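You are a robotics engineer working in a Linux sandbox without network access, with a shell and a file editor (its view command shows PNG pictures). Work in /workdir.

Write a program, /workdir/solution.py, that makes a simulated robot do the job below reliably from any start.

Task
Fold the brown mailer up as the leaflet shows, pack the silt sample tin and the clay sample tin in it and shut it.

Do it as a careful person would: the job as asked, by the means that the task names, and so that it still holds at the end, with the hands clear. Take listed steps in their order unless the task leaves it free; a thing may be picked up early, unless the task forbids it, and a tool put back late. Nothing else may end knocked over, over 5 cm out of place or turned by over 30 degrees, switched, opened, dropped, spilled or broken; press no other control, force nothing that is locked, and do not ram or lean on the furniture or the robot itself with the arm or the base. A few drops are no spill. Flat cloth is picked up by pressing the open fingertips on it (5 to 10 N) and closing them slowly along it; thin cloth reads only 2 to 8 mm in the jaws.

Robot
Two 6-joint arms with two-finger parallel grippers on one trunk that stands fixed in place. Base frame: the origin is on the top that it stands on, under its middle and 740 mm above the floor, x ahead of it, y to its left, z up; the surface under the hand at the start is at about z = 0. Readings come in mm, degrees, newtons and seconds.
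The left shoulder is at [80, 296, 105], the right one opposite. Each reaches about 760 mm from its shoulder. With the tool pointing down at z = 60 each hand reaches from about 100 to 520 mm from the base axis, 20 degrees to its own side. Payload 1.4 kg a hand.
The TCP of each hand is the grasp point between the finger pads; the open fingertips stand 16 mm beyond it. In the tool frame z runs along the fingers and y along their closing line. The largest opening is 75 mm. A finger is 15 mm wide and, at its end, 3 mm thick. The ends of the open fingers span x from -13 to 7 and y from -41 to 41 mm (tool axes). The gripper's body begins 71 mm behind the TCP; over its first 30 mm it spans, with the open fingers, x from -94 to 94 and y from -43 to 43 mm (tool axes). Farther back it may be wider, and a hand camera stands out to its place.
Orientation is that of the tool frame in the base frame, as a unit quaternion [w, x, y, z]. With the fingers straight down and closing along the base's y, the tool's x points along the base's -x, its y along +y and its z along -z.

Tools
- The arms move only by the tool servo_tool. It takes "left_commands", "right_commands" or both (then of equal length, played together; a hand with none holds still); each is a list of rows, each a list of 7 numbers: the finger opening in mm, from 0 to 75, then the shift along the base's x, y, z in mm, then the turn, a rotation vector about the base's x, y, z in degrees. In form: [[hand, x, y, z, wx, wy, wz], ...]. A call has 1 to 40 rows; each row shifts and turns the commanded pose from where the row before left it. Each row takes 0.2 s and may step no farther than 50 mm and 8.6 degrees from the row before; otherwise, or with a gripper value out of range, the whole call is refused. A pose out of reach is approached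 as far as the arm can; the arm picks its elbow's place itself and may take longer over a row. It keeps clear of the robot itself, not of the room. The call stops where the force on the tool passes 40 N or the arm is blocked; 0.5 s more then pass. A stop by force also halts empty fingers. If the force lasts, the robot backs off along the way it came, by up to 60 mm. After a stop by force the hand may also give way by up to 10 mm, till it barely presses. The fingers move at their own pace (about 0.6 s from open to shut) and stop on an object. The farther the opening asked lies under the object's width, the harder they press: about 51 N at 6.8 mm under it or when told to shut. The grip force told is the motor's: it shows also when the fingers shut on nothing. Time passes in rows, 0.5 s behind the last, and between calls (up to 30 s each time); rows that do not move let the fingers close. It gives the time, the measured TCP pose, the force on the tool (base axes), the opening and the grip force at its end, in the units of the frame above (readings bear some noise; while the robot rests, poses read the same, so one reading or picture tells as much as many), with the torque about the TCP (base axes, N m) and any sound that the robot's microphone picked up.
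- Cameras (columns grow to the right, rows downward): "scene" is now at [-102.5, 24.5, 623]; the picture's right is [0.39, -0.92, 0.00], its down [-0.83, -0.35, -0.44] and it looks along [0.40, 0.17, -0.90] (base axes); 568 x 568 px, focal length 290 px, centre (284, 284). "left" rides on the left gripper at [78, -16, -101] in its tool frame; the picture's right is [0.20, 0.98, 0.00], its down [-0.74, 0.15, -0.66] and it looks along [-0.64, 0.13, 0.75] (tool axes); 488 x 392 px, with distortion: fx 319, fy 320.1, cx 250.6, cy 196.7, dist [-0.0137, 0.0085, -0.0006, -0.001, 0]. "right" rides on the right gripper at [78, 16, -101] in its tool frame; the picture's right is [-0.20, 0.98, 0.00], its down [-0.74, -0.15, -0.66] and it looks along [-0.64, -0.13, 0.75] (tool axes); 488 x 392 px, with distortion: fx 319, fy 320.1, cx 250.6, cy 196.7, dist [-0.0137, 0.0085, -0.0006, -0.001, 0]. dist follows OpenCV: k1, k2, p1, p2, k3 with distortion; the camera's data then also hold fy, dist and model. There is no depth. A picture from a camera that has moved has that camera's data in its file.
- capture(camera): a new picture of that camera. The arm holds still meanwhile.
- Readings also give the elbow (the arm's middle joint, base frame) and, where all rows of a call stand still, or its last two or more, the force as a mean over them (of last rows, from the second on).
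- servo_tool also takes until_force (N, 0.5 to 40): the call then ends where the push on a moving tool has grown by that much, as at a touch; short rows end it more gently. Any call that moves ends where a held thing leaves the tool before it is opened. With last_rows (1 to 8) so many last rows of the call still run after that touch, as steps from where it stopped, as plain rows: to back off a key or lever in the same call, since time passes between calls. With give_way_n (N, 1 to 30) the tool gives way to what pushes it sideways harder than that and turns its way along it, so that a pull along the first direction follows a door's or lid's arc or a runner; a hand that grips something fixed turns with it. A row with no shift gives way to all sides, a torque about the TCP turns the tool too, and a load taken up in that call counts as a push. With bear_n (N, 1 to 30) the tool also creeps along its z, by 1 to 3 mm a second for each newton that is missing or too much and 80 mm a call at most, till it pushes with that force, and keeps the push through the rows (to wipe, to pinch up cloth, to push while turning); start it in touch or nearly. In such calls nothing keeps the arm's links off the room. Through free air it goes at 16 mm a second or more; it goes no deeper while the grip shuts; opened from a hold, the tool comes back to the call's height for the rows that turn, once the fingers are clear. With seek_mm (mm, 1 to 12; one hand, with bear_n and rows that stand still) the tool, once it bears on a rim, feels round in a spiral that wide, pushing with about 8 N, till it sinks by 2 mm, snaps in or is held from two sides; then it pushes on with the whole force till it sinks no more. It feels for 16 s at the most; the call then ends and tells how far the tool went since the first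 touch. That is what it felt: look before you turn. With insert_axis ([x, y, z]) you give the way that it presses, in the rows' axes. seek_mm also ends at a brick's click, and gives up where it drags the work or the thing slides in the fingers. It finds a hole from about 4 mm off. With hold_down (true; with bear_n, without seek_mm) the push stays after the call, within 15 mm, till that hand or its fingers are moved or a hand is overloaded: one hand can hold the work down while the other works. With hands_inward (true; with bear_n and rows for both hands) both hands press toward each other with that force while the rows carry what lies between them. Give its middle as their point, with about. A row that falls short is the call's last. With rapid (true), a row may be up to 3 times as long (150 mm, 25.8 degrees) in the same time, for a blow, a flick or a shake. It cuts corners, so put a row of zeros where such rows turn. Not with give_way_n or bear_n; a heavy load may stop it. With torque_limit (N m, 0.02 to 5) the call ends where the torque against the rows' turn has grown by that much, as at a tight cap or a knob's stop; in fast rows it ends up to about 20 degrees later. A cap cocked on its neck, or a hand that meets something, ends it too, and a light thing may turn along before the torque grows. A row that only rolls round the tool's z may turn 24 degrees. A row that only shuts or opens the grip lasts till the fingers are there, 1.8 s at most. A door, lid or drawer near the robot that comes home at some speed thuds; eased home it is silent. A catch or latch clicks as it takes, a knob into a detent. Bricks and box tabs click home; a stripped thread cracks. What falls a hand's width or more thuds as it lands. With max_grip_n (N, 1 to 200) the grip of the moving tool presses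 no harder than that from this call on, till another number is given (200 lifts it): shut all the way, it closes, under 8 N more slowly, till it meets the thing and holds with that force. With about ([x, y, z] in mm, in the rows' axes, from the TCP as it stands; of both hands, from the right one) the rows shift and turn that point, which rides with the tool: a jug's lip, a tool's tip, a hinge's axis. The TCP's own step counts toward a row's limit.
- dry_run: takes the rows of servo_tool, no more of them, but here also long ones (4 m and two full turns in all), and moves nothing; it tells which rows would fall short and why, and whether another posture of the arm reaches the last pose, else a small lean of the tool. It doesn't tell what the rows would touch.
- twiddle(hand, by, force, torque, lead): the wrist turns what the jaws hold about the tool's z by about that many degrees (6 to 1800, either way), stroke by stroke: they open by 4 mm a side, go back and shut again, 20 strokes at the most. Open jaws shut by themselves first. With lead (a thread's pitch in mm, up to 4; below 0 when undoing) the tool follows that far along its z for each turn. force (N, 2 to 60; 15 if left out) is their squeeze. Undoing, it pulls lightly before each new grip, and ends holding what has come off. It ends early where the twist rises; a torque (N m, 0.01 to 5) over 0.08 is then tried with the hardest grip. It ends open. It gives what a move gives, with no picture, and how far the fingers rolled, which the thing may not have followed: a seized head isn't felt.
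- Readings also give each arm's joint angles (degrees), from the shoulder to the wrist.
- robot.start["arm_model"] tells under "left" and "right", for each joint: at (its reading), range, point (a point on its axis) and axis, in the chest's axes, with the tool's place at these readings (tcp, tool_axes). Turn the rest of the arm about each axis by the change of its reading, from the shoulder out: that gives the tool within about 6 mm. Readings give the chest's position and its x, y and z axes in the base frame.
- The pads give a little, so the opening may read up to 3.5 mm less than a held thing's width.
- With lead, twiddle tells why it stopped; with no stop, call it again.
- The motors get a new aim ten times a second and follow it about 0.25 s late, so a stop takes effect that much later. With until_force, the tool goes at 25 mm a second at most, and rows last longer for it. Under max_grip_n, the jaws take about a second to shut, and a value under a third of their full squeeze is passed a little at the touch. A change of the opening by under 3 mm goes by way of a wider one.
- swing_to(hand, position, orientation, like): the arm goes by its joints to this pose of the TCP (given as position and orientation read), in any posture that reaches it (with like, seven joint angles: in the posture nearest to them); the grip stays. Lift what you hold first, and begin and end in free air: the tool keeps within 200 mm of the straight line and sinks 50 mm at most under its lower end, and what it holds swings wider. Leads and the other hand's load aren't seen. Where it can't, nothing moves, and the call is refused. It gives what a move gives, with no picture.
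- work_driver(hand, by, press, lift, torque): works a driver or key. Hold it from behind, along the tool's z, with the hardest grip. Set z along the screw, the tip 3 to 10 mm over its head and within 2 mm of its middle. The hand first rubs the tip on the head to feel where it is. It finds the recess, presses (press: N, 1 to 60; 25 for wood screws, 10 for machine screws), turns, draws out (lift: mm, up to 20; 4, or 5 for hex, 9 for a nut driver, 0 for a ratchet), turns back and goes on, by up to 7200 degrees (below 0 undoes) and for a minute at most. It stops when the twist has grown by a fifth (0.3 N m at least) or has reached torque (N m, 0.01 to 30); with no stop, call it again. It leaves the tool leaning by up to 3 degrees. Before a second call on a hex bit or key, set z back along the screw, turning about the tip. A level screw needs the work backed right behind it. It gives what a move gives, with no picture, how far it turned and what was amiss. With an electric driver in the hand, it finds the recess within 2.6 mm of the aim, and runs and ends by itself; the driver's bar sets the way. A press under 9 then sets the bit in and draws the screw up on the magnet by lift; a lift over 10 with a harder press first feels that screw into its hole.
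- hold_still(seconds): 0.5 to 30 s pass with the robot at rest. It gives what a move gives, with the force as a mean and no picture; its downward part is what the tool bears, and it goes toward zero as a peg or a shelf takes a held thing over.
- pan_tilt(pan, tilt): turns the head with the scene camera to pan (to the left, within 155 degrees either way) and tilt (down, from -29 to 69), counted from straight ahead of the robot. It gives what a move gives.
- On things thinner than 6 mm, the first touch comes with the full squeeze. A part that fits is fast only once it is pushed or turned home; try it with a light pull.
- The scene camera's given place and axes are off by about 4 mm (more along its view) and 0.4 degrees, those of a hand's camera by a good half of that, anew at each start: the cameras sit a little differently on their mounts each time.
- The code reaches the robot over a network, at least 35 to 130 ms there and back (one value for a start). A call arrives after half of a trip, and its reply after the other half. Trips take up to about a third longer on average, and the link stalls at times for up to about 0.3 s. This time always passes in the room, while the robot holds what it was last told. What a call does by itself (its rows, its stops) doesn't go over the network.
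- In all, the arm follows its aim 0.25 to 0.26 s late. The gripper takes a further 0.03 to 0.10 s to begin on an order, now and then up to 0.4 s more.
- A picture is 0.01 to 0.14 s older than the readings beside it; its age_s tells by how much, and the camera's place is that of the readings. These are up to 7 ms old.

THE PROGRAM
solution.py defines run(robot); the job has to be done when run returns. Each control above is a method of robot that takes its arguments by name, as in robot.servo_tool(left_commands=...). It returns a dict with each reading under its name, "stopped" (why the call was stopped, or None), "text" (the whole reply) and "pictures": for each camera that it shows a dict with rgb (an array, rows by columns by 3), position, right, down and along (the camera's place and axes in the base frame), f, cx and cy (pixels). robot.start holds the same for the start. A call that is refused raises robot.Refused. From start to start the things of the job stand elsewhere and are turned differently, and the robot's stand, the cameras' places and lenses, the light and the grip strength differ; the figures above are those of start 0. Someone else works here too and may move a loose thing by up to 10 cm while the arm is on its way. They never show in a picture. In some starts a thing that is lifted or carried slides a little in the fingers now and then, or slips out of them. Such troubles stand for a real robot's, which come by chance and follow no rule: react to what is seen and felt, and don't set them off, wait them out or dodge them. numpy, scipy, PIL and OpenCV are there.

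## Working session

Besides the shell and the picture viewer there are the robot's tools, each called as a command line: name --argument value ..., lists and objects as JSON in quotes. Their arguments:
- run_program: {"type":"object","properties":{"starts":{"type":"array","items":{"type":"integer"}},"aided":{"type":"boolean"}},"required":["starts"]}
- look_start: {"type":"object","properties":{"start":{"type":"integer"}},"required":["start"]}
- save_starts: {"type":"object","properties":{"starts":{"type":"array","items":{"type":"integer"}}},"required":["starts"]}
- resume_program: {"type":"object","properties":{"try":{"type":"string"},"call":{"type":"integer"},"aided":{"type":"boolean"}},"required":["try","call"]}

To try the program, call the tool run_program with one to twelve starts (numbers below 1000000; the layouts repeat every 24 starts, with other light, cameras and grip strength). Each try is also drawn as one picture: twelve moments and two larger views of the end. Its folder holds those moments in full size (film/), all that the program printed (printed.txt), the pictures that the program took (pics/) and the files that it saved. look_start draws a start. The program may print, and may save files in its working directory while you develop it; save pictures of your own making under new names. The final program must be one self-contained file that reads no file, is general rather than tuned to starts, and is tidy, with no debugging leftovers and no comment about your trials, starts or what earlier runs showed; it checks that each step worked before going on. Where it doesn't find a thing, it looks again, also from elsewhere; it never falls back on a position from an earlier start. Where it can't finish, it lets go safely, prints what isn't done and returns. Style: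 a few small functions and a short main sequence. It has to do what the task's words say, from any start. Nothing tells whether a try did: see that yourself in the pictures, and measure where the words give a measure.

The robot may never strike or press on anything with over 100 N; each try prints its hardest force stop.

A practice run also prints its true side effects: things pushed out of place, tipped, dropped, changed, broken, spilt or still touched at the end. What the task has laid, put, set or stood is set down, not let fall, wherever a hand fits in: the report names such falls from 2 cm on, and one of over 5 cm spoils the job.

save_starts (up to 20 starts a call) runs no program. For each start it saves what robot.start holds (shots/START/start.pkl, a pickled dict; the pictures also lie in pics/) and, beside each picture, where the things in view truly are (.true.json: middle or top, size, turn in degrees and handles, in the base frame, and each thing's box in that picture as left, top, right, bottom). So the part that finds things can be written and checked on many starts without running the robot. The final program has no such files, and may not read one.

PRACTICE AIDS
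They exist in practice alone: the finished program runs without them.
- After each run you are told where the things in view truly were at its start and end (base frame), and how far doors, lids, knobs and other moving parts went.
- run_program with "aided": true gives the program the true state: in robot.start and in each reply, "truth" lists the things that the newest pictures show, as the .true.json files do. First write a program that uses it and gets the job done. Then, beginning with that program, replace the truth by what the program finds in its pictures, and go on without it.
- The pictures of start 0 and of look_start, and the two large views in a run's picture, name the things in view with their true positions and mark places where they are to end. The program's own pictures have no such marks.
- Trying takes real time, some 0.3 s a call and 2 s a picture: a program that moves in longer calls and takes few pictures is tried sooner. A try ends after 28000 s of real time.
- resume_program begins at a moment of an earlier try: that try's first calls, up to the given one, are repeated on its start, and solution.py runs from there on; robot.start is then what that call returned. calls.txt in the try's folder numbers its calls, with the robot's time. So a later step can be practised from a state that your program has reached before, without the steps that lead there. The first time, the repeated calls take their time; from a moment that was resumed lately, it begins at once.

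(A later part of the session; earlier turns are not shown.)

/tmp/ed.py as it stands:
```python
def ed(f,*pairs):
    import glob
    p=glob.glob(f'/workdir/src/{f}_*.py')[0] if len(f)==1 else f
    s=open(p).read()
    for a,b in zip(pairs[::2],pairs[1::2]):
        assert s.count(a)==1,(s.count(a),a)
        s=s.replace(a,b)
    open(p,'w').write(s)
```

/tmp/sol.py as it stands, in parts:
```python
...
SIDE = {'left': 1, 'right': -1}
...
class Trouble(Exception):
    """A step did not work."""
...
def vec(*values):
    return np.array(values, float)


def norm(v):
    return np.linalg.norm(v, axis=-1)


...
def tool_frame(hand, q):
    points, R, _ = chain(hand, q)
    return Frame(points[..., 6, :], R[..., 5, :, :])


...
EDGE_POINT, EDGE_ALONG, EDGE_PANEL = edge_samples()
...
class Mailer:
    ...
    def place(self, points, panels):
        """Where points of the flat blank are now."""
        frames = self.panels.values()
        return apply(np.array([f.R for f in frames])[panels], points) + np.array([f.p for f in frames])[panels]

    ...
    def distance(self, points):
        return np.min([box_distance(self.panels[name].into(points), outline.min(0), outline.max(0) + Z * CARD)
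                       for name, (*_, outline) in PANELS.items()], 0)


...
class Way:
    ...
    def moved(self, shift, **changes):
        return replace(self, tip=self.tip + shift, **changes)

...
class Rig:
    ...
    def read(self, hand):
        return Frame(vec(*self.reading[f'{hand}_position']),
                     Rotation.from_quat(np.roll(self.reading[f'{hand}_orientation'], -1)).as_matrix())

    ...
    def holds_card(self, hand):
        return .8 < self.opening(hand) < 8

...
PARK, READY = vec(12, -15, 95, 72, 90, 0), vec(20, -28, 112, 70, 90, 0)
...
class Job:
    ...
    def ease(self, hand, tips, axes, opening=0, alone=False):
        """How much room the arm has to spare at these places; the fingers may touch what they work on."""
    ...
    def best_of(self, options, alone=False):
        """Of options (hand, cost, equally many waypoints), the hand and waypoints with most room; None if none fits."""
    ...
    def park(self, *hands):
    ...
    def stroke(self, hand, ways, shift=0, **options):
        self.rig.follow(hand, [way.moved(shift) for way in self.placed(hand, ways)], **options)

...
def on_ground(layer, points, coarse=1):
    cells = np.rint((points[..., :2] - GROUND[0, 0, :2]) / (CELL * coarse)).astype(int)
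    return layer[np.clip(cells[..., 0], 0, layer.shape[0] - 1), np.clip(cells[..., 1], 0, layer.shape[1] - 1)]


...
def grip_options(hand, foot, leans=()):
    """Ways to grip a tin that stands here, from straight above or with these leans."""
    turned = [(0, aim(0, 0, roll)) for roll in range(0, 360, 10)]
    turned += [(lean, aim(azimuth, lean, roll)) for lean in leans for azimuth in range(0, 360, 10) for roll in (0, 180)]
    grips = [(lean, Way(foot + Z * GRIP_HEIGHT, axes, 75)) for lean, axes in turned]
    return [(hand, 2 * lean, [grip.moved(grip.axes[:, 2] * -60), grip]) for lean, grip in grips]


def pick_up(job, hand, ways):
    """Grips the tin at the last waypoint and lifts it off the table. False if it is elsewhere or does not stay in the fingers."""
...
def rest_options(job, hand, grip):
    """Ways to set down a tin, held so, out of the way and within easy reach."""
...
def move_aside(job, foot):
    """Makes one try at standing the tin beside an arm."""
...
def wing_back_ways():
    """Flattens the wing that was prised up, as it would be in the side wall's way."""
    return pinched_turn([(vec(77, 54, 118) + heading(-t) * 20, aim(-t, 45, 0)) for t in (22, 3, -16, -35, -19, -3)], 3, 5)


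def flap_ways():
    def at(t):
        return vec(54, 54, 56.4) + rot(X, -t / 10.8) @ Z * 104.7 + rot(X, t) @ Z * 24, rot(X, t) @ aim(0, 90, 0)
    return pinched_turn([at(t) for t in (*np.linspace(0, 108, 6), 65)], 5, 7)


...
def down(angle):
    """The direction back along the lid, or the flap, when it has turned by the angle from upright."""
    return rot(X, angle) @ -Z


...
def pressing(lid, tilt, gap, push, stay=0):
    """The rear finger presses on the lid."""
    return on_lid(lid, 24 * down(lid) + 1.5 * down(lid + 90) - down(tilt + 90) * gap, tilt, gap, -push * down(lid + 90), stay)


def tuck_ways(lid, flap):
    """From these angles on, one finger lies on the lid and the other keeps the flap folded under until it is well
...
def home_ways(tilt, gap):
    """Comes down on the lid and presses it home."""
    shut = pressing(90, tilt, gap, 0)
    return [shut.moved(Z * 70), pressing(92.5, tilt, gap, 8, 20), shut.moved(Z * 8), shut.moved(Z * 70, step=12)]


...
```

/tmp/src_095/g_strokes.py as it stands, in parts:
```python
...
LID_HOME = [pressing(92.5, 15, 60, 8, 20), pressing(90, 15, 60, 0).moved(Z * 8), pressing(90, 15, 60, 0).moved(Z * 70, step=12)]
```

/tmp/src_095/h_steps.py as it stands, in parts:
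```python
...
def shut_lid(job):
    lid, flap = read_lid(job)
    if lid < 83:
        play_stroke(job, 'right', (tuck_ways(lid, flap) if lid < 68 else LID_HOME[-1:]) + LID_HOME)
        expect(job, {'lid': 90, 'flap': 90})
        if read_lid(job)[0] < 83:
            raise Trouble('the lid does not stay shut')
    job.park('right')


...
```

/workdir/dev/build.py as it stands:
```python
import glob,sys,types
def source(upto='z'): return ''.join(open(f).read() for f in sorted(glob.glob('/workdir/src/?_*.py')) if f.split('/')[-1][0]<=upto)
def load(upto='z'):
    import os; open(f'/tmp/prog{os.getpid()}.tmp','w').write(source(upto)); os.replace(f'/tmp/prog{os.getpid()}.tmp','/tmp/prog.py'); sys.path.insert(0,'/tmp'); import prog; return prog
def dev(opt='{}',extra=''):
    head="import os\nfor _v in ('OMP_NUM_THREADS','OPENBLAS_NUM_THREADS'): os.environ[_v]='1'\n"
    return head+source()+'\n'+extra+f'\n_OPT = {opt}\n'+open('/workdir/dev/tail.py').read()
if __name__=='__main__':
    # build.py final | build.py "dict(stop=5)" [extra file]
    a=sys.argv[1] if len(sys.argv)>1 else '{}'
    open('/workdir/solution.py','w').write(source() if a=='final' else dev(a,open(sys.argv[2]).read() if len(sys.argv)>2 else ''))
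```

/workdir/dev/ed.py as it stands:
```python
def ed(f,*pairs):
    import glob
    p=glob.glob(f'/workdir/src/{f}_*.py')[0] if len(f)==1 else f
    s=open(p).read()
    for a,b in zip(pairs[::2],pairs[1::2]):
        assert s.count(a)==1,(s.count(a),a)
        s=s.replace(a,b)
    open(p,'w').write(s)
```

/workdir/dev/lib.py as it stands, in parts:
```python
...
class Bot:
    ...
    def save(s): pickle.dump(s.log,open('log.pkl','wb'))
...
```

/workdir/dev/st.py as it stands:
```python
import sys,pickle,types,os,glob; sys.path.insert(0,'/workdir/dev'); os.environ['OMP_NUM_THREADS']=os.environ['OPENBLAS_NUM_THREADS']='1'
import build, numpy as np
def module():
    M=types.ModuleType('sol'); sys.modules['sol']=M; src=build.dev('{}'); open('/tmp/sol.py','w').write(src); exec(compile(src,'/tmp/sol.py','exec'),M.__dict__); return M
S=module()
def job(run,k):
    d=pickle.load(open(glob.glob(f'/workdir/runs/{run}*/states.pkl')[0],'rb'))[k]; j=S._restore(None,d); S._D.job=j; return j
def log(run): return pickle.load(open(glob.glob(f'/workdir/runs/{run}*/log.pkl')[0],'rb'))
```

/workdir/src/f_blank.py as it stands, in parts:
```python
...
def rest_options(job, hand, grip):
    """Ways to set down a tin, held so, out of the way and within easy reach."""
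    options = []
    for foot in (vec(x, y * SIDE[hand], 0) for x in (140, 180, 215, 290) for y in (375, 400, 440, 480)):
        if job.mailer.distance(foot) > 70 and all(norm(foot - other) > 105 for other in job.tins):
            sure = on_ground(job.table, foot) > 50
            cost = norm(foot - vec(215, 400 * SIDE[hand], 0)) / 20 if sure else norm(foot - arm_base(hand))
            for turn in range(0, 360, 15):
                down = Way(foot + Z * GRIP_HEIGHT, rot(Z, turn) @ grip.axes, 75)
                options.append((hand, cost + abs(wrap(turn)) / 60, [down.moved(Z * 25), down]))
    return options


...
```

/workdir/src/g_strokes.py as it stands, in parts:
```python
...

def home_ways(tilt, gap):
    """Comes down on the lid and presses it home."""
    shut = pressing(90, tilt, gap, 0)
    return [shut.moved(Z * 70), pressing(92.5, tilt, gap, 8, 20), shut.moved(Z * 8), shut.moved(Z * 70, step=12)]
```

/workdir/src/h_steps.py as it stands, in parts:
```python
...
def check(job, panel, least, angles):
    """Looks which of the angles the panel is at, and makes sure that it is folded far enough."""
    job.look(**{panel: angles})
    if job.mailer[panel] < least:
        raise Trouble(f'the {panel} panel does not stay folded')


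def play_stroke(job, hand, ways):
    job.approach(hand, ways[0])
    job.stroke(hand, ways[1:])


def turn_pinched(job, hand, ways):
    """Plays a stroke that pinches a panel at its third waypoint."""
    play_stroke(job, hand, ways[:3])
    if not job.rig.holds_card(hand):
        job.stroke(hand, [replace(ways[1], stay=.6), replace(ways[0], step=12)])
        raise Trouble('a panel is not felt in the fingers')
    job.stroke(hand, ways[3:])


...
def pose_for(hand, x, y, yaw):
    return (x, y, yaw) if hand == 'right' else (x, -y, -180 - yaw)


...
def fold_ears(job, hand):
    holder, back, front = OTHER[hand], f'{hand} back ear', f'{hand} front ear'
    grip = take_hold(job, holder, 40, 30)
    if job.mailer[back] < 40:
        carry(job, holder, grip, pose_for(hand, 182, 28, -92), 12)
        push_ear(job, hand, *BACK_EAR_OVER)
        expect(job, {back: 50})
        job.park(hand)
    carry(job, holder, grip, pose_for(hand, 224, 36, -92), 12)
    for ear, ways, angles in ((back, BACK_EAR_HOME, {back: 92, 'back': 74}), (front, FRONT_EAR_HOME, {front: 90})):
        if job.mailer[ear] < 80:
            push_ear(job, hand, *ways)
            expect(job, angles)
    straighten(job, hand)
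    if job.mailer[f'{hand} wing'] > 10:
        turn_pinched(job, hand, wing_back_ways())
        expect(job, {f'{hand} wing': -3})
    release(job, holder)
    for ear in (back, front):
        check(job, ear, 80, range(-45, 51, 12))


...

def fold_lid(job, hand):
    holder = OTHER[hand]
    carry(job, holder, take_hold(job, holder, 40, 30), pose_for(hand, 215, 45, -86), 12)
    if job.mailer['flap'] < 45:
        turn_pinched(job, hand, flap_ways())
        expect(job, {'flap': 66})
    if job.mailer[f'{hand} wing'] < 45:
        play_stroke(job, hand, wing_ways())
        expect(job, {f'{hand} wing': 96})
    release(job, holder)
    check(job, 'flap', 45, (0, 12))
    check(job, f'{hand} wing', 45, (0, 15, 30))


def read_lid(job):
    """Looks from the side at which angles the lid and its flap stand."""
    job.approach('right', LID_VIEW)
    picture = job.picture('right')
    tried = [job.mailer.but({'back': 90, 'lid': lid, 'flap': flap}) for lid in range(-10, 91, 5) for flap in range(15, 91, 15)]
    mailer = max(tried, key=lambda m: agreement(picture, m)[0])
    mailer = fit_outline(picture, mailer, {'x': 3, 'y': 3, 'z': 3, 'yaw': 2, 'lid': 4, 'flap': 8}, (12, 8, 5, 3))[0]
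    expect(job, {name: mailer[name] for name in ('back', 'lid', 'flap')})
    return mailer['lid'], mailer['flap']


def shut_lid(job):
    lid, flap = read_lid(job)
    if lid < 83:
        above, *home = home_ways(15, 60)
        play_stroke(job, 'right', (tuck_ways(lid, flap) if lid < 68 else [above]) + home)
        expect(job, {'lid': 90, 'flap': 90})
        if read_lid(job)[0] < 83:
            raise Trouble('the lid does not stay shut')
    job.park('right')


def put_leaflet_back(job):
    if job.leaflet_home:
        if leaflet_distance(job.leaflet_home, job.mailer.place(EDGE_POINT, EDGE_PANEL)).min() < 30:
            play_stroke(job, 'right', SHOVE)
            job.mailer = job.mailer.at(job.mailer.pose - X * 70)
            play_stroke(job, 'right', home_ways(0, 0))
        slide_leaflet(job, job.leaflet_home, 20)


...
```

View /tmp/m.png

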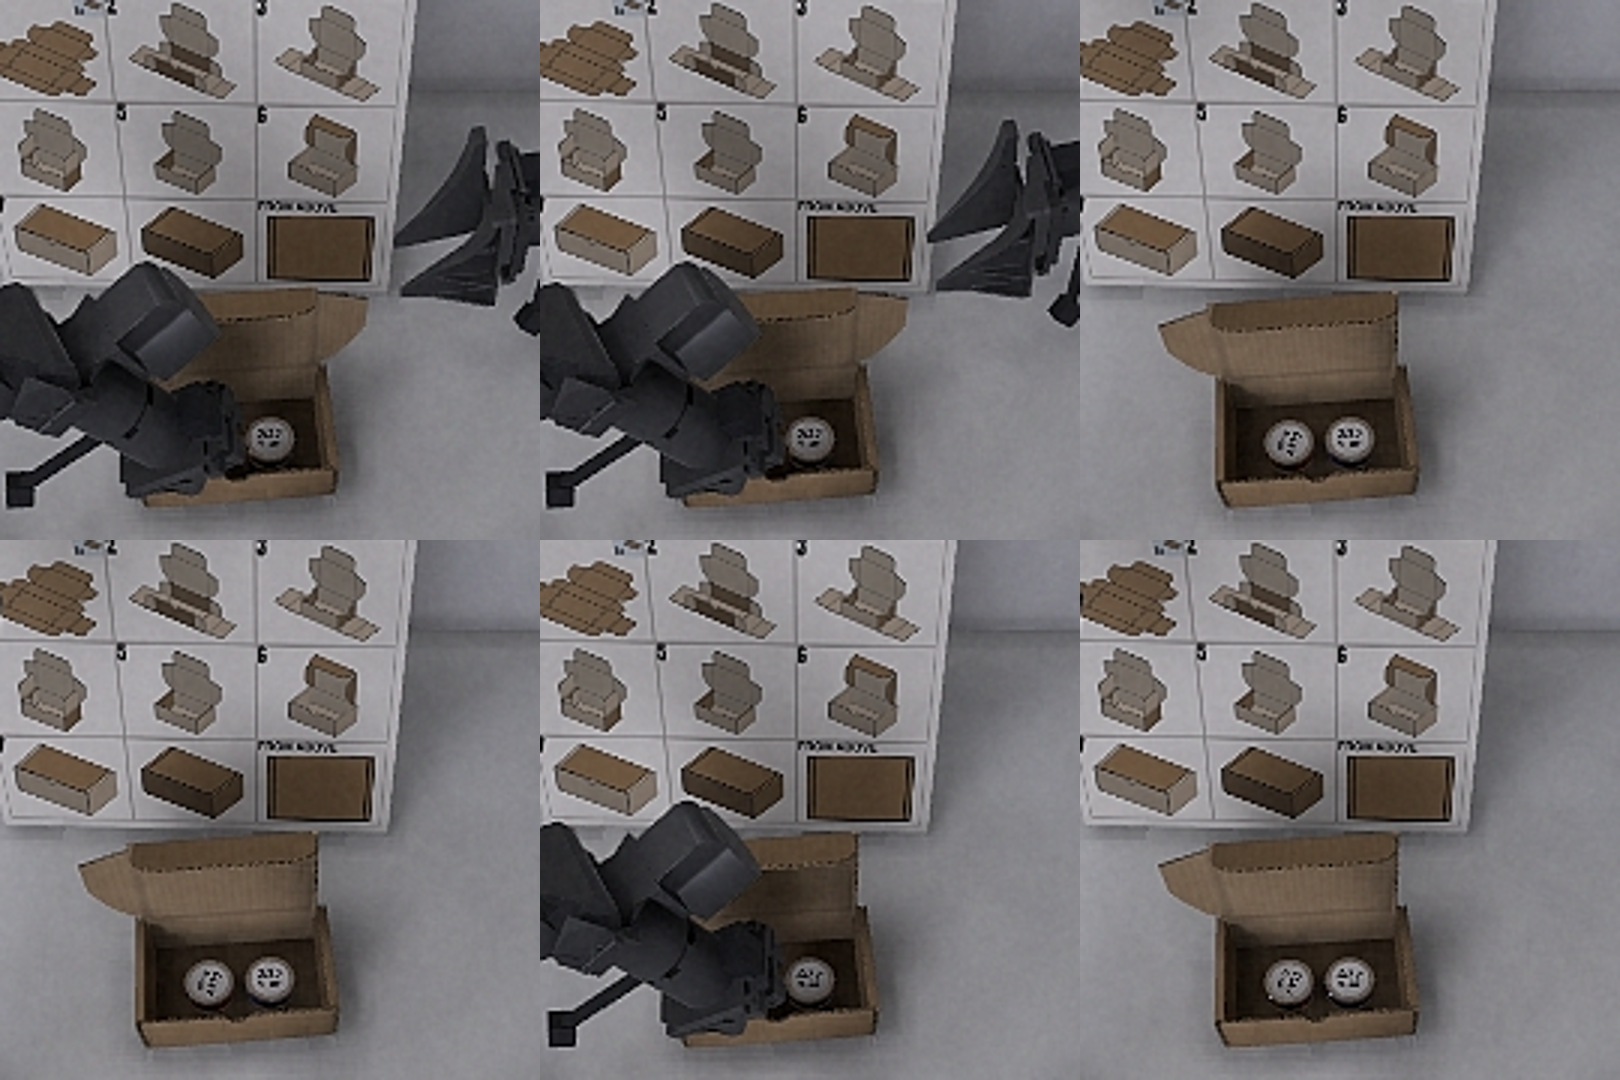

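```bash
cd /workdir/dev; cat > e3.py <<'E'
import st; S=st.S
from sol import *
j=st.job('091_start115',2); print(j.tins,j.span,j.mailer.pose)
for h in SIDE: j.rig.sent[h]=tool_frame(h,PARK)
for d in ((0,0),(8,0),(-8,0),(0,8),(0,-8),(0,15)):
    foot=vec(217+d[0],324+d[1],0); j.tins=[foot,vec(208,-413,0)]
    t=j.best_of(grip_options('left',foot,(10,20,35)))
    ro=rest_options(j,'left',t[1][-1])
    tips,axes=(np.array([[getattr(w,p) for w in ws] for *_,ws in ro]) for p in ('tip','axes'))
    e=j.ease('left',tips,axes,75).min(1).reshape(-1,24).max(1)
    print(d,t[1][-1].axes[:,2],[(tuple(p[:2].astype(int).tolist()),round(x)) for p,x in zip(tips[::24,1],e)])
print([(x,y,int(on_ground(j.table,vec(x,y,0)))) for x in (140,180,215,290) for y in (375,400,440,480)])
E
python3 e3.py; grep -E "pick_up|tins" ../runs/091_start115/trace.txt | head -12 | cut -c1-200; python3 - <<'E'
from PIL import Image
import glob
fs=sorted(glob.glob('/workdir/runs/098_start163/pics/*scene.png'))
W=Image.new('RGB',(568*2,568))
for i,f in enumerate((fs[3],fs[-1])): W.paste(Image.open(f),(i*568,0))
W.save('/tmp/m.png')
E
```

```text
[array([   3., -143.,    0.]), array([221., 336.,   0.])] {'left': array([497., 535.]), 'right': array([497., 535.])} [150.8  75.1 102.9]
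(0, 0) [ 0.  0. -1.] [((140, 400), 5), ((140, 440), -6), ((140, 480), -15), ((180, 440), -17), ((180, 480), -7), ((215, 440), -10), ((215, 480), -25), ((290, 400), -6), ((290, 440), -34), ((290, 480), -8)]
(8, 0) [ 0.  0. -1.] [((140, 400), 9), ((140, 440), -7), ((140, 480), -18), ((180, 440), -11), ((180, 480), -16), ((215, 440), -12), ((215, 480), -21), ((290, 440), -3), ((290, 480), -33)]
(-8, 0) [ 0.  0. -1.] [((140, 440), -6), ((140, 480), -15), ((180, 440), -17), ((180, 480), -7), ((215, 440), -10), ((215, 480), -25), ((290, 400), -6), ((290, 440), -34), ((290, 480), -8)]
(0, 8) [ 0.  0. -1.] [((140, 440), -6), ((140, 480), -15), ((180, 440), -17), ((180, 480), -7), ((215, 440), -10), ((215, 480), -25), ((290, 440), -34), ((290, 480), -8)]
(0, -8) [ 0.  0. -1.] [((140, 400), 5), ((140, 440), -6), ((140, 480), -15), ((180, 440), -17), ((180, 480), -7), ((215, 440), -10), ((215, 480), -25), ((290, 400), -6), ((290, 440), -34), ((290, 480), -8)]
(0, 15) [ 0.  0. -1.] [((140, 440), -6), ((140, 480), -15), ((180, 440), -17), ((180, 480), -7), ((215, 480), -25), ((290, 440), -34), ((290, 480), -8)]
[(140, 375, 170), (140, 400, 170), (140, 440, 170), (140, 480, 170), (180, 375, 130), (180, 400, 130), (180, 440, 130), (180, 480, 130), (215, 375, 90), (215, 400, 90), (215, 440, 90), (215, 480, 90), (290, 375, 20), (290, 400, 20), (290, 440, 20), (290, 480, 20)]
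0   tins [   3. -144.    0.] [222. 336.   0.] true [[2.0, -144.0, 12.0], [217.0, 324.0, 12.0]] note_tins<survey<persist
12   tins [223. 336.   0.] [   4. -143.    0.] true [[2.0, -144.0, 12.0], [217.0, 324.0, 12.0]] note_tins<survey<persist
12   tins [   2. -145.    0.] [220. 334.   0.] true [[2.0, -144.0, 12.0], [217.0, 324.0, 12.0]] note_tins<survey<persist
12   tins [   3. -143.    0.] [221. 336.   0.] true [[2.0, -144.0, 12.0], [217.0, 324.0, 12.0]] note_tins<survey<persist
86 == 2 moving the tins aside
87   tins [   8. -141.    0.] [221. 330.   0.] true [[2.0, -144.0, 12.0], [217.0, 324.0, 12.0]] note_tins<search_tins<clear_ta
90   tins [   8. -137.    0.] true [[2.0, -144.0, 12.0], [217.0, 324.0, 12.0]] note_tins<pick_up<move_aside<c
93  pick_up right [   8. -141.    6.] True 45.5
101   tins [221. 330.   0.] [ 216. -399.    0.] true [[207.0, -404.0, 12.0], [217.0, 324.0, 12.0]] note_tins<search_tins<clear_ta
104   tins [220. 326.   0.] true [[207.0, -404.0, 12.0], [217.0, 324.0, 12.0]] note_tins<pick_up<move_aside<c
107  pick_up left [221. 330.   6.] True 45.5
115   tins [ 216. -399.    0.] true [[207.0, -404.0, 12.0], [136.0, 399.0, 12.0]] note_tins<search_tins<clear_ta
```

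View /tmp/m.png

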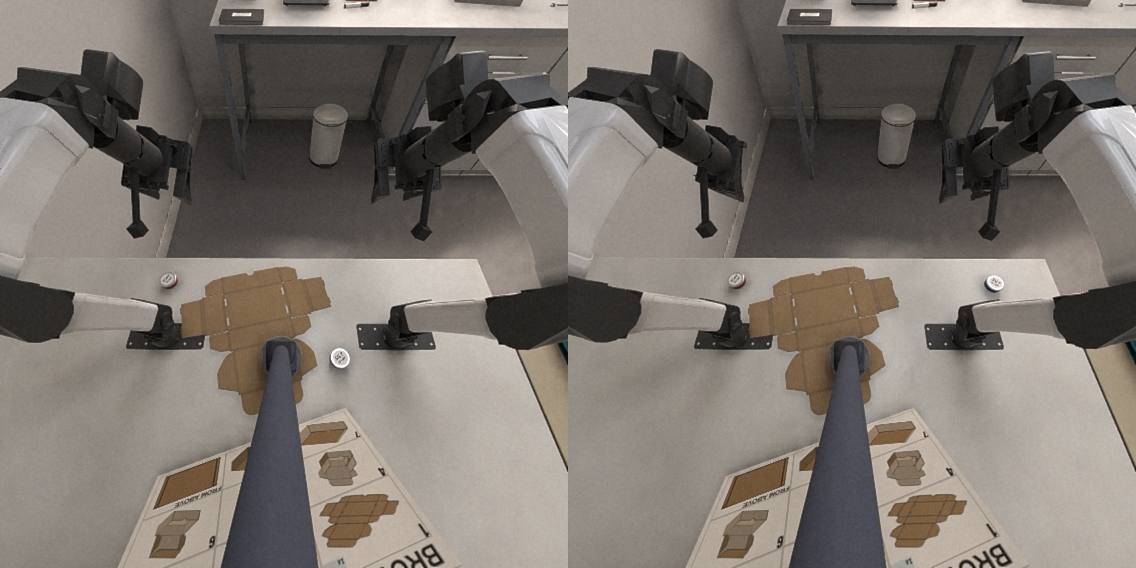

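```bash
cd /workdir/dev; python3 - <<'E'
from ed import ed
ed('g', '''def home_ways(tilt, gap):
    """Comes down on the lid and presses it home."""
    shut = pressing(90, tilt, gap, 0)
    return [shut.moved(Z * 70), pressing(92.5, tilt, gap, 8, 20), shut.moved(Z * 8), shut.moved(Z * 70, step=12)]''',
"LID_HOME = [pressing(92.5, 15, 60, 8, 20), pressing(90, 15, 60, 0).moved(Z * 8), pressing(90, 15, 60, 0).moved(Z * 70, step=12)]")
ed('h', "        above, *home = home_ways(15, 60)\n        play_stroke(job, 'right', (tuck_ways(lid, flap) if lid < 68 else [above]) + home)\n",
"        play_stroke(job, 'right', (tuck_ways(lid, flap) if lid < 68 else LID_HOME[-1:]) + LID_HOME)\n",
"            play_stroke(job, 'right', home_ways(0, 0))\n", "",
"job.mailer.place(EDGE_POINT, EDGE_PANEL)).min() < 30:", "job.mailer.place(EDGE_POINT, EDGE_PANEL)).min() < 6:",
'''    """Plays a stroke that pinches a panel at its third waypoint."""
    play_stroke(job, hand, ways[:3])
    if not job.rig.holds_card(hand):
        job.stroke(hand, [replace(ways[1], stay=.6), replace(ways[0], step=12)])
        raise Trouble('a panel is not felt in the fingers')
    job.stroke(hand, ways[3:])
''', '''    """Plays a stroke that pinches a panel at its third waypoint. Backs out and gives False if no panel is felt there."""
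    play_stroke(job, hand, ways[:3])
    felt = job.rig.holds_card(hand)
    job.stroke(hand, ways[3:] if felt else [replace(ways[1], stay=.6), replace(ways[0], step=12)])
    return felt
''',
"        turn_pinched(job, hand, wing_back_ways())\n", "        if not turn_pinched(job, hand, wing_back_ways()):\n            raise Trouble('the raised wing is not felt in the fingers')\n",
"        turn_pinched(job, hand, flap_ways())\n", "        if not turn_pinched(job, hand, flap_ways()) and read_lid(job)[1] < 45:\n            raise Trouble('the flap is not felt in the fingers')\n",
"    check(job, 'flap', 45, (0, 12))\n", "",
"pose_for(hand, 215, 45, -86), 12)", "pose_for(hand, 200 if job.leaflet_home else 215, 45, -86), 12)")
s=open('/workdir/src/h_steps.py').read()
i,j,k=s.index('def fold_lid'),s.index('def read_lid'),s.index('def shut_lid')
open('/workdir/src/h_steps.py','w').write(s[:i]+s[j:k]+s[i:j]+s[k:])
ed('f', '''        if job.mailer.distance(foot) > 70 and all(norm(foot - other) > 105 for other in job.tins):
''', '''        if job.mailer.distance(foot) > 70 and all(norm(foot - tin) > (105 if norm(tin - grip.tip) > 20 else 40) for tin in job.tins):
''')
E
sed -n '/def rest_options/,/return options/p' ../src/f_blank.py; python3 e3.py | cut -c1-330; grep -h "== done 1[56]" ../runs/09[15]*/trace.txt | sed 's/.*lid=/lid=/; s/lfea.*@/@/; s/.*flap/flap/' | paste - - | head -20
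```

```text
def rest_options(job, hand, grip):
    """Ways to set down a tin, held so, out of the way and within easy reach."""
    options = []
    for foot in (vec(x, y * SIDE[hand], 0) for x in (140, 180, 215, 290) for y in (375, 400, 440, 480)):
        if job.mailer.distance(foot) > 70 and all(norm(foot - tin) > (105 if norm(tin - grip.tip) > 20 else 40) for tin in job.tins):
            sure = on_ground(job.table, foot) > 50
            cost = norm(foot - vec(215, 400 * SIDE[hand], 0)) / 20 if sure else norm(foot - arm_base(hand))
            for turn in range(0, 360, 15):
                down = Way(foot + Z * GRIP_HEIGHT, rot(Z, turn) @ grip.axes, 75)
                options.append((hand, cost + abs(wrap(turn)) / 60, [down.moved(Z * 25), down]))
    return options
[array([   3., -143.,    0.]), array([221., 336.,   0.])] {'left': array([497., 535.]), 'right': array([497., 535.])} [150.8  75.1 102.9]
(0, 0) [ 0.  0. -1.] [((140, 375), -5), ((140, 400), 5), ((140, 440), -6), ((140, 480), -15), ((180, 375), 21), ((180, 400), 15), ((180, 440), -17), ((180, 480), -7), ((215, 375), 26), ((215, 400), 4), ((215, 440), -10), ((215, 480), -25), ((290, 375), -5), ((290, 400), -6), ((290, 440), -34), ((290, 480), -8)]
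(8, 0) [ 0.  0. -1.] [((140, 375), -4), ((140, 400), 9), ((140, 440), -7), ((140, 480), -18), ((180, 375), 19), ((180, 400), 16), ((180, 440), -11), ((180, 480), -16), ((215, 375), 27), ((215, 400), 2), ((215, 440), -12), ((215, 480), -21), ((290, 375), -7), ((290, 400), -27), ((290, 440), -3), ((290, 480), -33)]
(-8, 0) [ 0.  0. -1.] [((140, 375), -5), ((140, 400), 5), ((140, 440), -6), ((140, 480), -15), ((180, 375), 21), ((180, 400), 15), ((180, 440), -17), ((180, 480), -7), ((215, 375), 26), ((215, 400), 4), ((215, 440), -10), ((215, 480), -25), ((290, 375), -5), ((290, 400), -6), ((290, 440), -34), ((290, 480), -8)]
(0, 8) [ 0.  0. -1.] [((140, 375), -5), ((140, 400), 5), ((140, 440), -6), ((140, 480), -15), ((180, 375), 21), ((180, 400), 15), ((180, 440), -17), ((180, 480), -7), ((215, 375), 26), ((215, 400), 4), ((215, 440), -10), ((215, 480), -25), ((290, 375), -5), ((290, 400), -6), ((290, 440), -34), ((290, 480), -8)]
(0, -8) [ 0.  0. -1.] [((140, 375), -5), ((140, 400), 5), ((140, 440), -6), ((140, 480), -15), ((180, 375), 21), ((180, 400), 15), ((180, 440), -17), ((180, 480), -7), ((215, 375), 26), ((215, 400), 4), ((215, 440), -10), ((215, 480), -25), ((290, 375), -5), ((290, 400), -6), ((290, 440), -34), ((290, 480), -8)]
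(0, 15) [ 0.  0. -1.] [((140, 375), -5), ((140, 400), 5), ((140, 440), -6), ((140, 480), -15), ((180, 375), 21), ((180, 400), 15), ((180, 440), -17), ((180, 480), -7), ((215, 400), 4), ((215, 440), -10), ((215, 480), -25), ((290, 375), -5), ((290, 400), -6), ((290, 440), -34), ((290, 480), -8)]
[(140, 375, 170), (140, 400, 170), (140, 440, 170), (140, 480, 170), (180, 375, 130), (180, 400, 130), (180, 440, 130), (180, 480, 130), (215, 375, 90), (215, 400, 90), (215, 440, 90), (215, 480, 90), (290, 375, 20), (290, 400, 20), (290, 440, 20), (290, 480, 20)]
flap=65 @220,-42,-93	flap=75 @268,-85,-97
flap=66 @211,-46,-95	flap=89 @208,-48,-96
flap=66 @214,-45,-93	flap=92 @213,-46,-94
flap=65 @216,-45,-93	flap=89 @216,-48,-94
flap=66 @206,-49,-94	flap=88 @202,-50,-94
flap=53 @214,-50,-94	flap=28 @237,-49,-90
flap=68 @217,-44,-94	flap=89 @213,-43,-94
flap=66 @218,-41,-93	flap=89 @210,-42,-94
flap=66 @211,-46,-94	flap=89 @208,-46,-95
flap=66 @216,-42,-94	flap=88 @212,-42,-92
flap=66 @218,-44,-93	flap=89 @208,-44,-94
flap=66 @209,-45,-94	flap=89 @202,-45,-93
flap=66 @218,-44,-94	flap=89 @205,-48,-95
flap=66 @208,-41,-94	flap=90 @200,-43,-94
flap=65 @220,-47,-94	flap=89 @211,-48,-95
flap=66 @217,-40,-93	flap=90 @208,-41,-93
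flap=66 @222,-46,-94	flap=90 @210,-48,-94
```

```bash
cd /workdir/dev; python3 - <<'E'
from ed import ed
ed('f', '''    options = []
    for foot in (vec(x, y * SIDE[hand], 0) for x in (140, 180, 215, 290) for y in (375, 400, 440, 480)):
        if job.mailer.distance(foot) > 70 and all(norm(foot - tin) > (105 if norm(tin - grip.tip) > 20 else 40) for tin in job.tins):
''', '''    options, others = [], [foot for foot in job.tins if norm(foot - grip.tip) > 20]
    for foot in (vec(x, y * SIDE[hand], 0) for x in (140, 180, 215, 290) for y in (375, 400, 440, 480)):
        if job.mailer.distance(foot) > 70 and norm(foot - grip.tip) > 40 and all(norm(foot - other) > 105 for other in others):
''',
'''    """Makes one try at standing the tin beside an arm."""''', '''    """Makes one try at standing the tin beside an arm. False if neither hand has the room to try."""''',
'''    else:
        raise Trouble('a sample tin cannot be moved aside')
''', '''    else:
        return False
''',
'''            job.tins.append(down.tip * [1, 1, 0])
        job.park(hand)
''', '''            job.tins.append(down.tip * [1, 1, 0])
        job.park(hand)
    return True
''',
'''        foot = min(job.tins, key=lambda foot: abs(foot[1]))
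        if abs(foot[1]) > 350:
            return
        move_aside(job, foot)
''', '''        if not any(move_aside(job, foot) for foot in sorted(job.tins, key=lambda foot: abs(foot[1])) if abs(foot[1]) < 350):
            return
''')
ed('h', '''        if not taking:
            move_aside(job, loose[0])
        elif pick_up(job, *taking):
''', '''        if not taking and not move_aside(job, loose[0]):
            raise Trouble('a sample tin is out of reach')
        if taking and pick_up(job, *taking):
''')
E
(python3 mock2.py "dict()" 21 19 > /tmp/o1.txt 2>&1 & sleep 2; python3 mock2.py "dict()" 22 5 > /tmp/o2.txt 2>&1; wait); cat /tmp/o1.txt /tmp/o2.txt | cut -c1-250; for s in 21 22 5 19; do echo "# $s"; grep -E "MOCK|no route|TROUBLE|pick_up" /tmp/trace$s.txt | grep -v "'leaf'\|survey\|roll_side" | cut -c1-130 | head -12; done;  python3 build.py final
```

```text
# 21 ALL OK 974.7999999999998 
   pics 105 cpu 52 pushes 4
# 19 ALL OK 1020.9999999999999 
   pics 113 cpu 53 pushes 11
# 22 ALL OK 1024.1999999999994 
   pics 108 cpu 34 pushes 5
# 5 ALL OK 973.5999999999997 
   pics 105 cpu 65 pushes 4
# 21
44  pick_up left [126. -89.   6.] True 45
314  pick_up right [ 408. -582.    6.] True 45
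329  pick_up left [215. 375.   6.] True 45
# 22
44  pick_up left [132. -67.   6.] True 45
325  pick_up right [ 582. -493.    6.] True 45
338  pick_up left [215. 375.   6.] True 45
353  pick_up right [ 215. -400.    6.] True 45
# 5
44  pick_up left [40. 87.  6.] True 45
315  pick_up right [ 434. -499.    6.] True 45
330  pick_up left [215. 375.   6.] True 45
# 19
44  pick_up right [   2. -144.    6.] True 45
57  pick_up left [217. 324.   6.] True 45
348  pick_up right [ 215. -375.    6.] True 45
363  pick_up left [215. 375.   6.] True 45
```

run_program --starts '[187,175,190,165,153,156,157,158,159,160,161,154]' --aided false

```text
start 187: the program ran to its end; ended at 1322 s after 705 calls; force stops 0; side effects: none; picture: runs/099_start187/film.png
truly, at the start (base frame, mm): brown mailer middle [146.0, 71.0, 2.0], turned 103.0 degrees; silt sample tin middle [2.0, -144.0, 12.0], turned -56.0 degrees; brown mailer inside top [142.0, 70.0, 3.0], turned 103.0 degrees; clay sample tin middle [217.0, 324.0, 12.0], turned -33.0 degrees; brown mailer right front ear middle [200.0, 194.0, 2.0], turned to -0.0 degrees (shut 90.0, open 0.0); brown mailer front wall middle [225.0, 89.0, 2.0], turned to 0.0 degrees (shut 90.0, open 0.0); brown mailer left inner wall middle [184.0, -102.0, 2.0], turned to 0.0 degrees (shut 90.0, open 0.0); brown mailer right inner wall middle [107.0, 244.0, 2.0], turned to 0.0 degrees (shut 90.0, open 0.0); brown mailer right wall top middle [114.0, 214.0, 2.0], turned to 0.0 degrees (shut 90.0, open 0.0); brown mailer right outer wall middle [120.0, 184.0, 2.0], turned to -0.0 degrees (shut 90.0, open 0.0); brown mailer left wall top middle [178.0, -72.0, 2.0], turned to 0.0 degrees (shut 90.0, open 0.0); brown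 mailer left front ear middle [248.0, -17.0, 2.0], turned to -0.0 degrees (shut 90.0, open 0.0); brown mailer left outer wall middle [171.0, -42.0, 2.0], turned to -0.0 degrees (shut 90.0, open 0.0); brown mailer right back ear middle [44.0, 159.0, 2.0], turned to 0.0 degrees (shut 90.0, open 0.0); brown mailer left back ear middle [91.0, -53.0, 2.0], turned to 0.0 degrees (shut 90.0, open 0.0); brown mailer back wall middle [66.0, 53.0, 2.0], turned to -0.0 degrees (shut 90.0, open 0.0)
truly, at the end (base frame, mm): clay sample tin middle [196.0, -75.0, 15.0], turned -26.0 degrees; brown mailer right wall top middle [201.0, -131.0, 57.0], turned to 82.2 degrees (shut 90.0, open 0.0); brown mailer right outer wall middle [201.0, -135.0, 29.0], turned to 89.5 degrees (shut 90.0, open 0.0); brown mailer right inner wall middle [201.0, -128.0, 30.0], turned to 97.0 degrees (shut 90.0, open 0.0); brown mailer lid middle [206.0, -46.0, 54.0], turned to 91.1 degrees (shut 90.0, open 0.0); brown mailer left wall top middle [211.0, 39.0, 57.0], turned to 82.0 degrees (shut 90.0, open 0.0); brown mailer left outer wall middle [212.0, 42.0, 29.0], turned to 89.5 degrees (shut 90.0, open 0.0); brown mailer left inner wall middle [211.0, 35.0, 30.0], turned to 97.2 degrees (shut 90.0, open 0.0); brown mailer front wall middle [152.0, -43.0, 29.0], turned to 89.0 degrees (shut 90.0, open 0.0)
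truly, parts that move: brown mailer right front ear turns from 90 (shut) to 0 (open) degrees: -0 at the start, -68.7 to 150.4 on the way, 89.5 at the end; brown mailer front wall turns from 90 (shut) to 0 (open) degrees: 0 at the start, -0.2 to 157.9 on the way, 89 at the end; brown mailer left inner wall turns from 90 (shut) to 0 (open) degrees: 0 at the start, 0 to 109.8 on the way, 97.2 at the end; brown mailer right inner wall turns from 90 (shut) to 0 (open) degrees: 0 at the start, 0 to 107.5 on the way, 97 at the end; brown mailer right wall top turns from 90 (shut) to 0 (open) degrees: 0 at the start, 0 to 85.9 on the way, 82.2 at the end; brown mailer right outer wall turns from 90 (shut) to 0 (open) degrees: -0 at the start, -0 to 90.5 on the way, 89.5 at the end; brown mailer left wall top turns from 90 (shut) to 0 (open) degrees: 0 at the start, -0.9 to 87 on the way, 82 at the end; brown mailer left front ear turns from 90 (shut) to 0 (open) degrees: -0 at the start, -38.6 to 93 on the way, 89.5 at the end
The mailer is folded, packed and shut.

start 175: the program ran to its end; ended at 1189 s after 628 calls; force stops 0; side effects: none; picture: runs/099_start175/film.png
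truly, at the start (base frame, mm): brown mailer middle [148.0, 104.0, 2.0], turned -87.0 degrees; silt sample tin middle [97.0, 475.0, 12.0], turned 119.0 degrees; brown mailer inside top [152.0, 104.0, 3.0], turned -87.0 degrees; clay sample tin middle [288.0, -111.0, 12.0], turned -25.0 degrees; brown mailer left lid wing middle [305.0, 209.0, 2.0], turned to 0.0 degrees (shut 90.0, open 0.0); brown mailer tuck flap middle [385.0, 117.0, 2.0], turned to -0.0 degrees (shut 90.0, open 0.0); brown mailer left back ear middle [222.0, 217.0, 2.0], turned to 0.0 degrees (shut 90.0, open 0.0); mailer leaflet middle [511.0, 92.0, 133.0], turned -92.0 degrees; brown mailer lid middle [309.0, 113.0, 2.0], turned to -0.0 degrees (shut 90.0, open 0.0); brown mailer back wall middle [230.0, 108.0, 2.0], turned to -0.0 degrees (shut 90.0, open 0.0); brown mailer left inner wall middle [139.0, 281.0, 2.0], turned to 0.0 degrees (shut 90.0, open 0.0); brown mailer left wall top middle [140.0, 251.0, 2.0], turned to 0.0 degrees (shut 90.0, open 0.0); brown mailer left outer wall middle [142.0, 220.0, 2.0], turned to -0.0 degrees (shut 90.0, open 0.0); brown mailer right lid wing middle [315.0, 16.0, 2.0], turned to 0.0 degrees (shut 90.0, open 0.0); brown mailer right inner wall middle [157.0, -73.0, 2.0], turned to 0.0 degrees (shut 90.0, open 0.0); brown mailer right back ear middle [234.0, 0.0, 2.0], turned to 0.0 degrees (shut 90.0, open 0.0)
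truly, at the end (base frame, mm): silt sample tin middle [215.0, -79.0, 15.0], turned -102.0 degrees; brown mailer right wall top middle [217.0, -133.0, 57.0], turned to 81.7 degrees (shut 90.0, open 0.0); brown mailer right inner wall middle [217.0, -129.0, 31.0], turned to 97.5 degrees (shut 90.0, open 0.0); brown mailer lid middle [221.0, -48.0, 54.0], turned to 91.1 degrees (shut 90.0, open 0.0); brown mailer left wall top middle [226.0, 37.0, 57.0], turned to 80.5 degrees (shut 90.0, open 0.0); mailer leaflet middle [511.0, 92.0, 133.0], turned -92.0 degrees; brown mailer left inner wall middle [226.0, 33.0, 31.0], turned to 98.6 degrees (shut 90.0, open 0.0); brown mailer front wall middle [167.0, -45.0, 29.0], turned to 89.0 degrees (shut 90.0, open 0.0)
truly, parts that move: brown mailer left lid wing turns from 90 (shut) to 0 (open) degrees: 0 at the start, 0 to 163.7 on the way, 97.2 at the end; brown mailer tuck flap turns from 90 (shut) to 0 (open) degrees: -0 at the start, -0.3 to 112.6 on the way, 88.4 at the end; brown mailer left back ear turns from 90 (shut) to 0 (open) degrees: 0 at the start, -52.4 to 160.1 on the way, 89.5 at the end; brown mailer lid turns from 90 (shut) to 0 (open) degrees: -0 at the start, -3.5 to 91.1 on the way, 91.1 at the end; brown mailer back wall turns from 90 (shut) to 0 (open) degrees: -0 at the start, -0 to 154.3 on the way, 91.4 at the end; brown mailer left inner wall turns from 90 (shut) to 0 (open) degrees: 0 at the start, 0 to 111.4 on the way, 98.6 at the end; brown mailer left wall top turns from 90 (shut) to 0 (open) degrees: 0 at the start, -0.9 to 96.4 on the way, 80.5 at the end; brown mailer left outer wall turns from 90 (shut) to 0 (open) degrees: -0 at the start, -0.1 to 90.6 on the way, 89.6 at the end
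The mailer is folded, packed and shut.

start 190: the program ran to its end; ended at 1417 s after 725 calls; force stops 0; side effects: none; picture: runs/099_start190/film.png
truly, at the start (base frame, mm): brown mailer middle [232.0, -369.0, 2.0], turned -23.0 degrees; silt sample tin middle [132.0, -67.0, 12.0], turned -123.0 degrees; brown mailer inside top [234.0, -365.0, 3.0], turned -23.0 degrees; clay sample tin middle [582.0, -493.0, 12.0], turned -166.0 degrees; brown mailer front wall middle [200.0, -443.0, 2.0], turned to 0.0 degrees (shut 90.0, open 0.0); brown mailer right front ear middle [300.0, -485.0, 2.0], turned to -0.0 degrees (shut 90.0, open 0.0); brown mailer right outer wall middle [339.0, -415.0, 2.0], turned to -0.0 degrees (shut 90.0, open 0.0); brown mailer left outer wall middle [126.0, -323.0, 2.0], turned to -0.0 degrees (shut 90.0, open 0.0); brown mailer right wall top middle [367.0, -427.0, 2.0], turned to 0.0 degrees (shut 90.0, open 0.0); brown mailer right inner wall middle [395.0, -439.0, 2.0], turned to 0.0 degrees (shut 90.0, open 0.0); brown mailer left inner wall middle [69.0, -298.0, 2.0], turned to 0.0 degrees (shut 90.0, open 0.0); brown mailer back wall middle [264.0, -294.0, 2.0], turned to -0.0 degrees (shut 90.0, open 0.0); brown mailer right back ear middle [363.0, -338.0, 2.0], turned to 0.0 degrees (shut 90.0, open 0.0); brown mailer left back ear middle [164.0, -252.0, 2.0], turned to 0.0 degrees (shut 90.0, open 0.0); mailer leaflet middle [487.0, -66.0, 133.0], turned -45.0 degrees; brown mailer lid middle [296.0, -220.0, 2.0], turned to -0.0 degrees (shut 90.0, open 0.0)
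truly, at the end (base frame, mm): silt sample tin middle [186.0, -75.0, 15.0], turned -15.0 degrees; brown mailer right wall top middle [185.0, -129.0, 57.0], turned to 80.7 degrees (shut 90.0, open 0.0); brown mailer right inner wall middle [185.0, -125.0, 31.0], turned to 98.5 degrees (shut 90.0, open 0.0); mailer leaflet middle [488.0, -77.0, 133.0], turned -45.0 degrees; brown mailer left wall top middle [198.0, 41.0, 57.0], turned to 80.5 degrees (shut 90.0, open 0.0); brown mailer lid middle [192.0, -44.0, 55.0], turned to 90.3 degrees (shut 90.0, open 0.0); brown mailer left outer wall middle [198.0, 44.0, 29.0], turned to 89.6 degrees (shut 90.0, open 0.0); brown mailer left inner wall middle [197.0, 37.0, 31.0], turned to 98.7 degrees (shut 90.0, open 0.0); brown mailer front wall middle [137.0, -40.0, 29.0], turned to 89.0 degrees (shut 90.0, open 0.0)
truly, parts that move: brown mailer front wall turns from 90 (shut) to 0 (open) degrees: 0 at the start, -0.1 to 152.8 on the way, 89 at the end; brown mailer right front ear turns from 90 (shut) to 0 (open) degrees: -0 at the start, -52.1 to 100.1 on the way, 89.5 at the end; brown mailer right outer wall turns from 90 (shut) to 0 (open) degrees: -0 at the start, -0 to 90.7 on the way, 89.6 at the end; brown mailer left outer wall turns from 90 (shut) to 0 (open) degrees: -0 at the start, -0.1 to 90.6 on the way, 89.6 at the end; brown mailer right wall top turns from 90 (shut) to 0 (open) degrees: 0 at the start, -0.1 to 82.4 on the way, 80.7 at the end; brown mailer right inner wall turns from 90 (shut) to 0 (open) degrees: 0 at the start, 0 to 110.3 on the way, 98.5 at the end; brown mailer left inner wall turns from 90 (shut) to 0 (open) degrees: 0 at the start, 0 to 108.5 on the way, 98.7 at the end; brown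 mailer back wall turns from 90 (shut) to 0 (open) degrees: -0 at the start, -0 to 157.5 on the way, 91.4 at the end
The mailer is folded, packed and shut.

start 165: the program ran to its end; ended at 1264 s after 673 calls; force stops 0; side effects: none; picture: runs/099_start165/film.png
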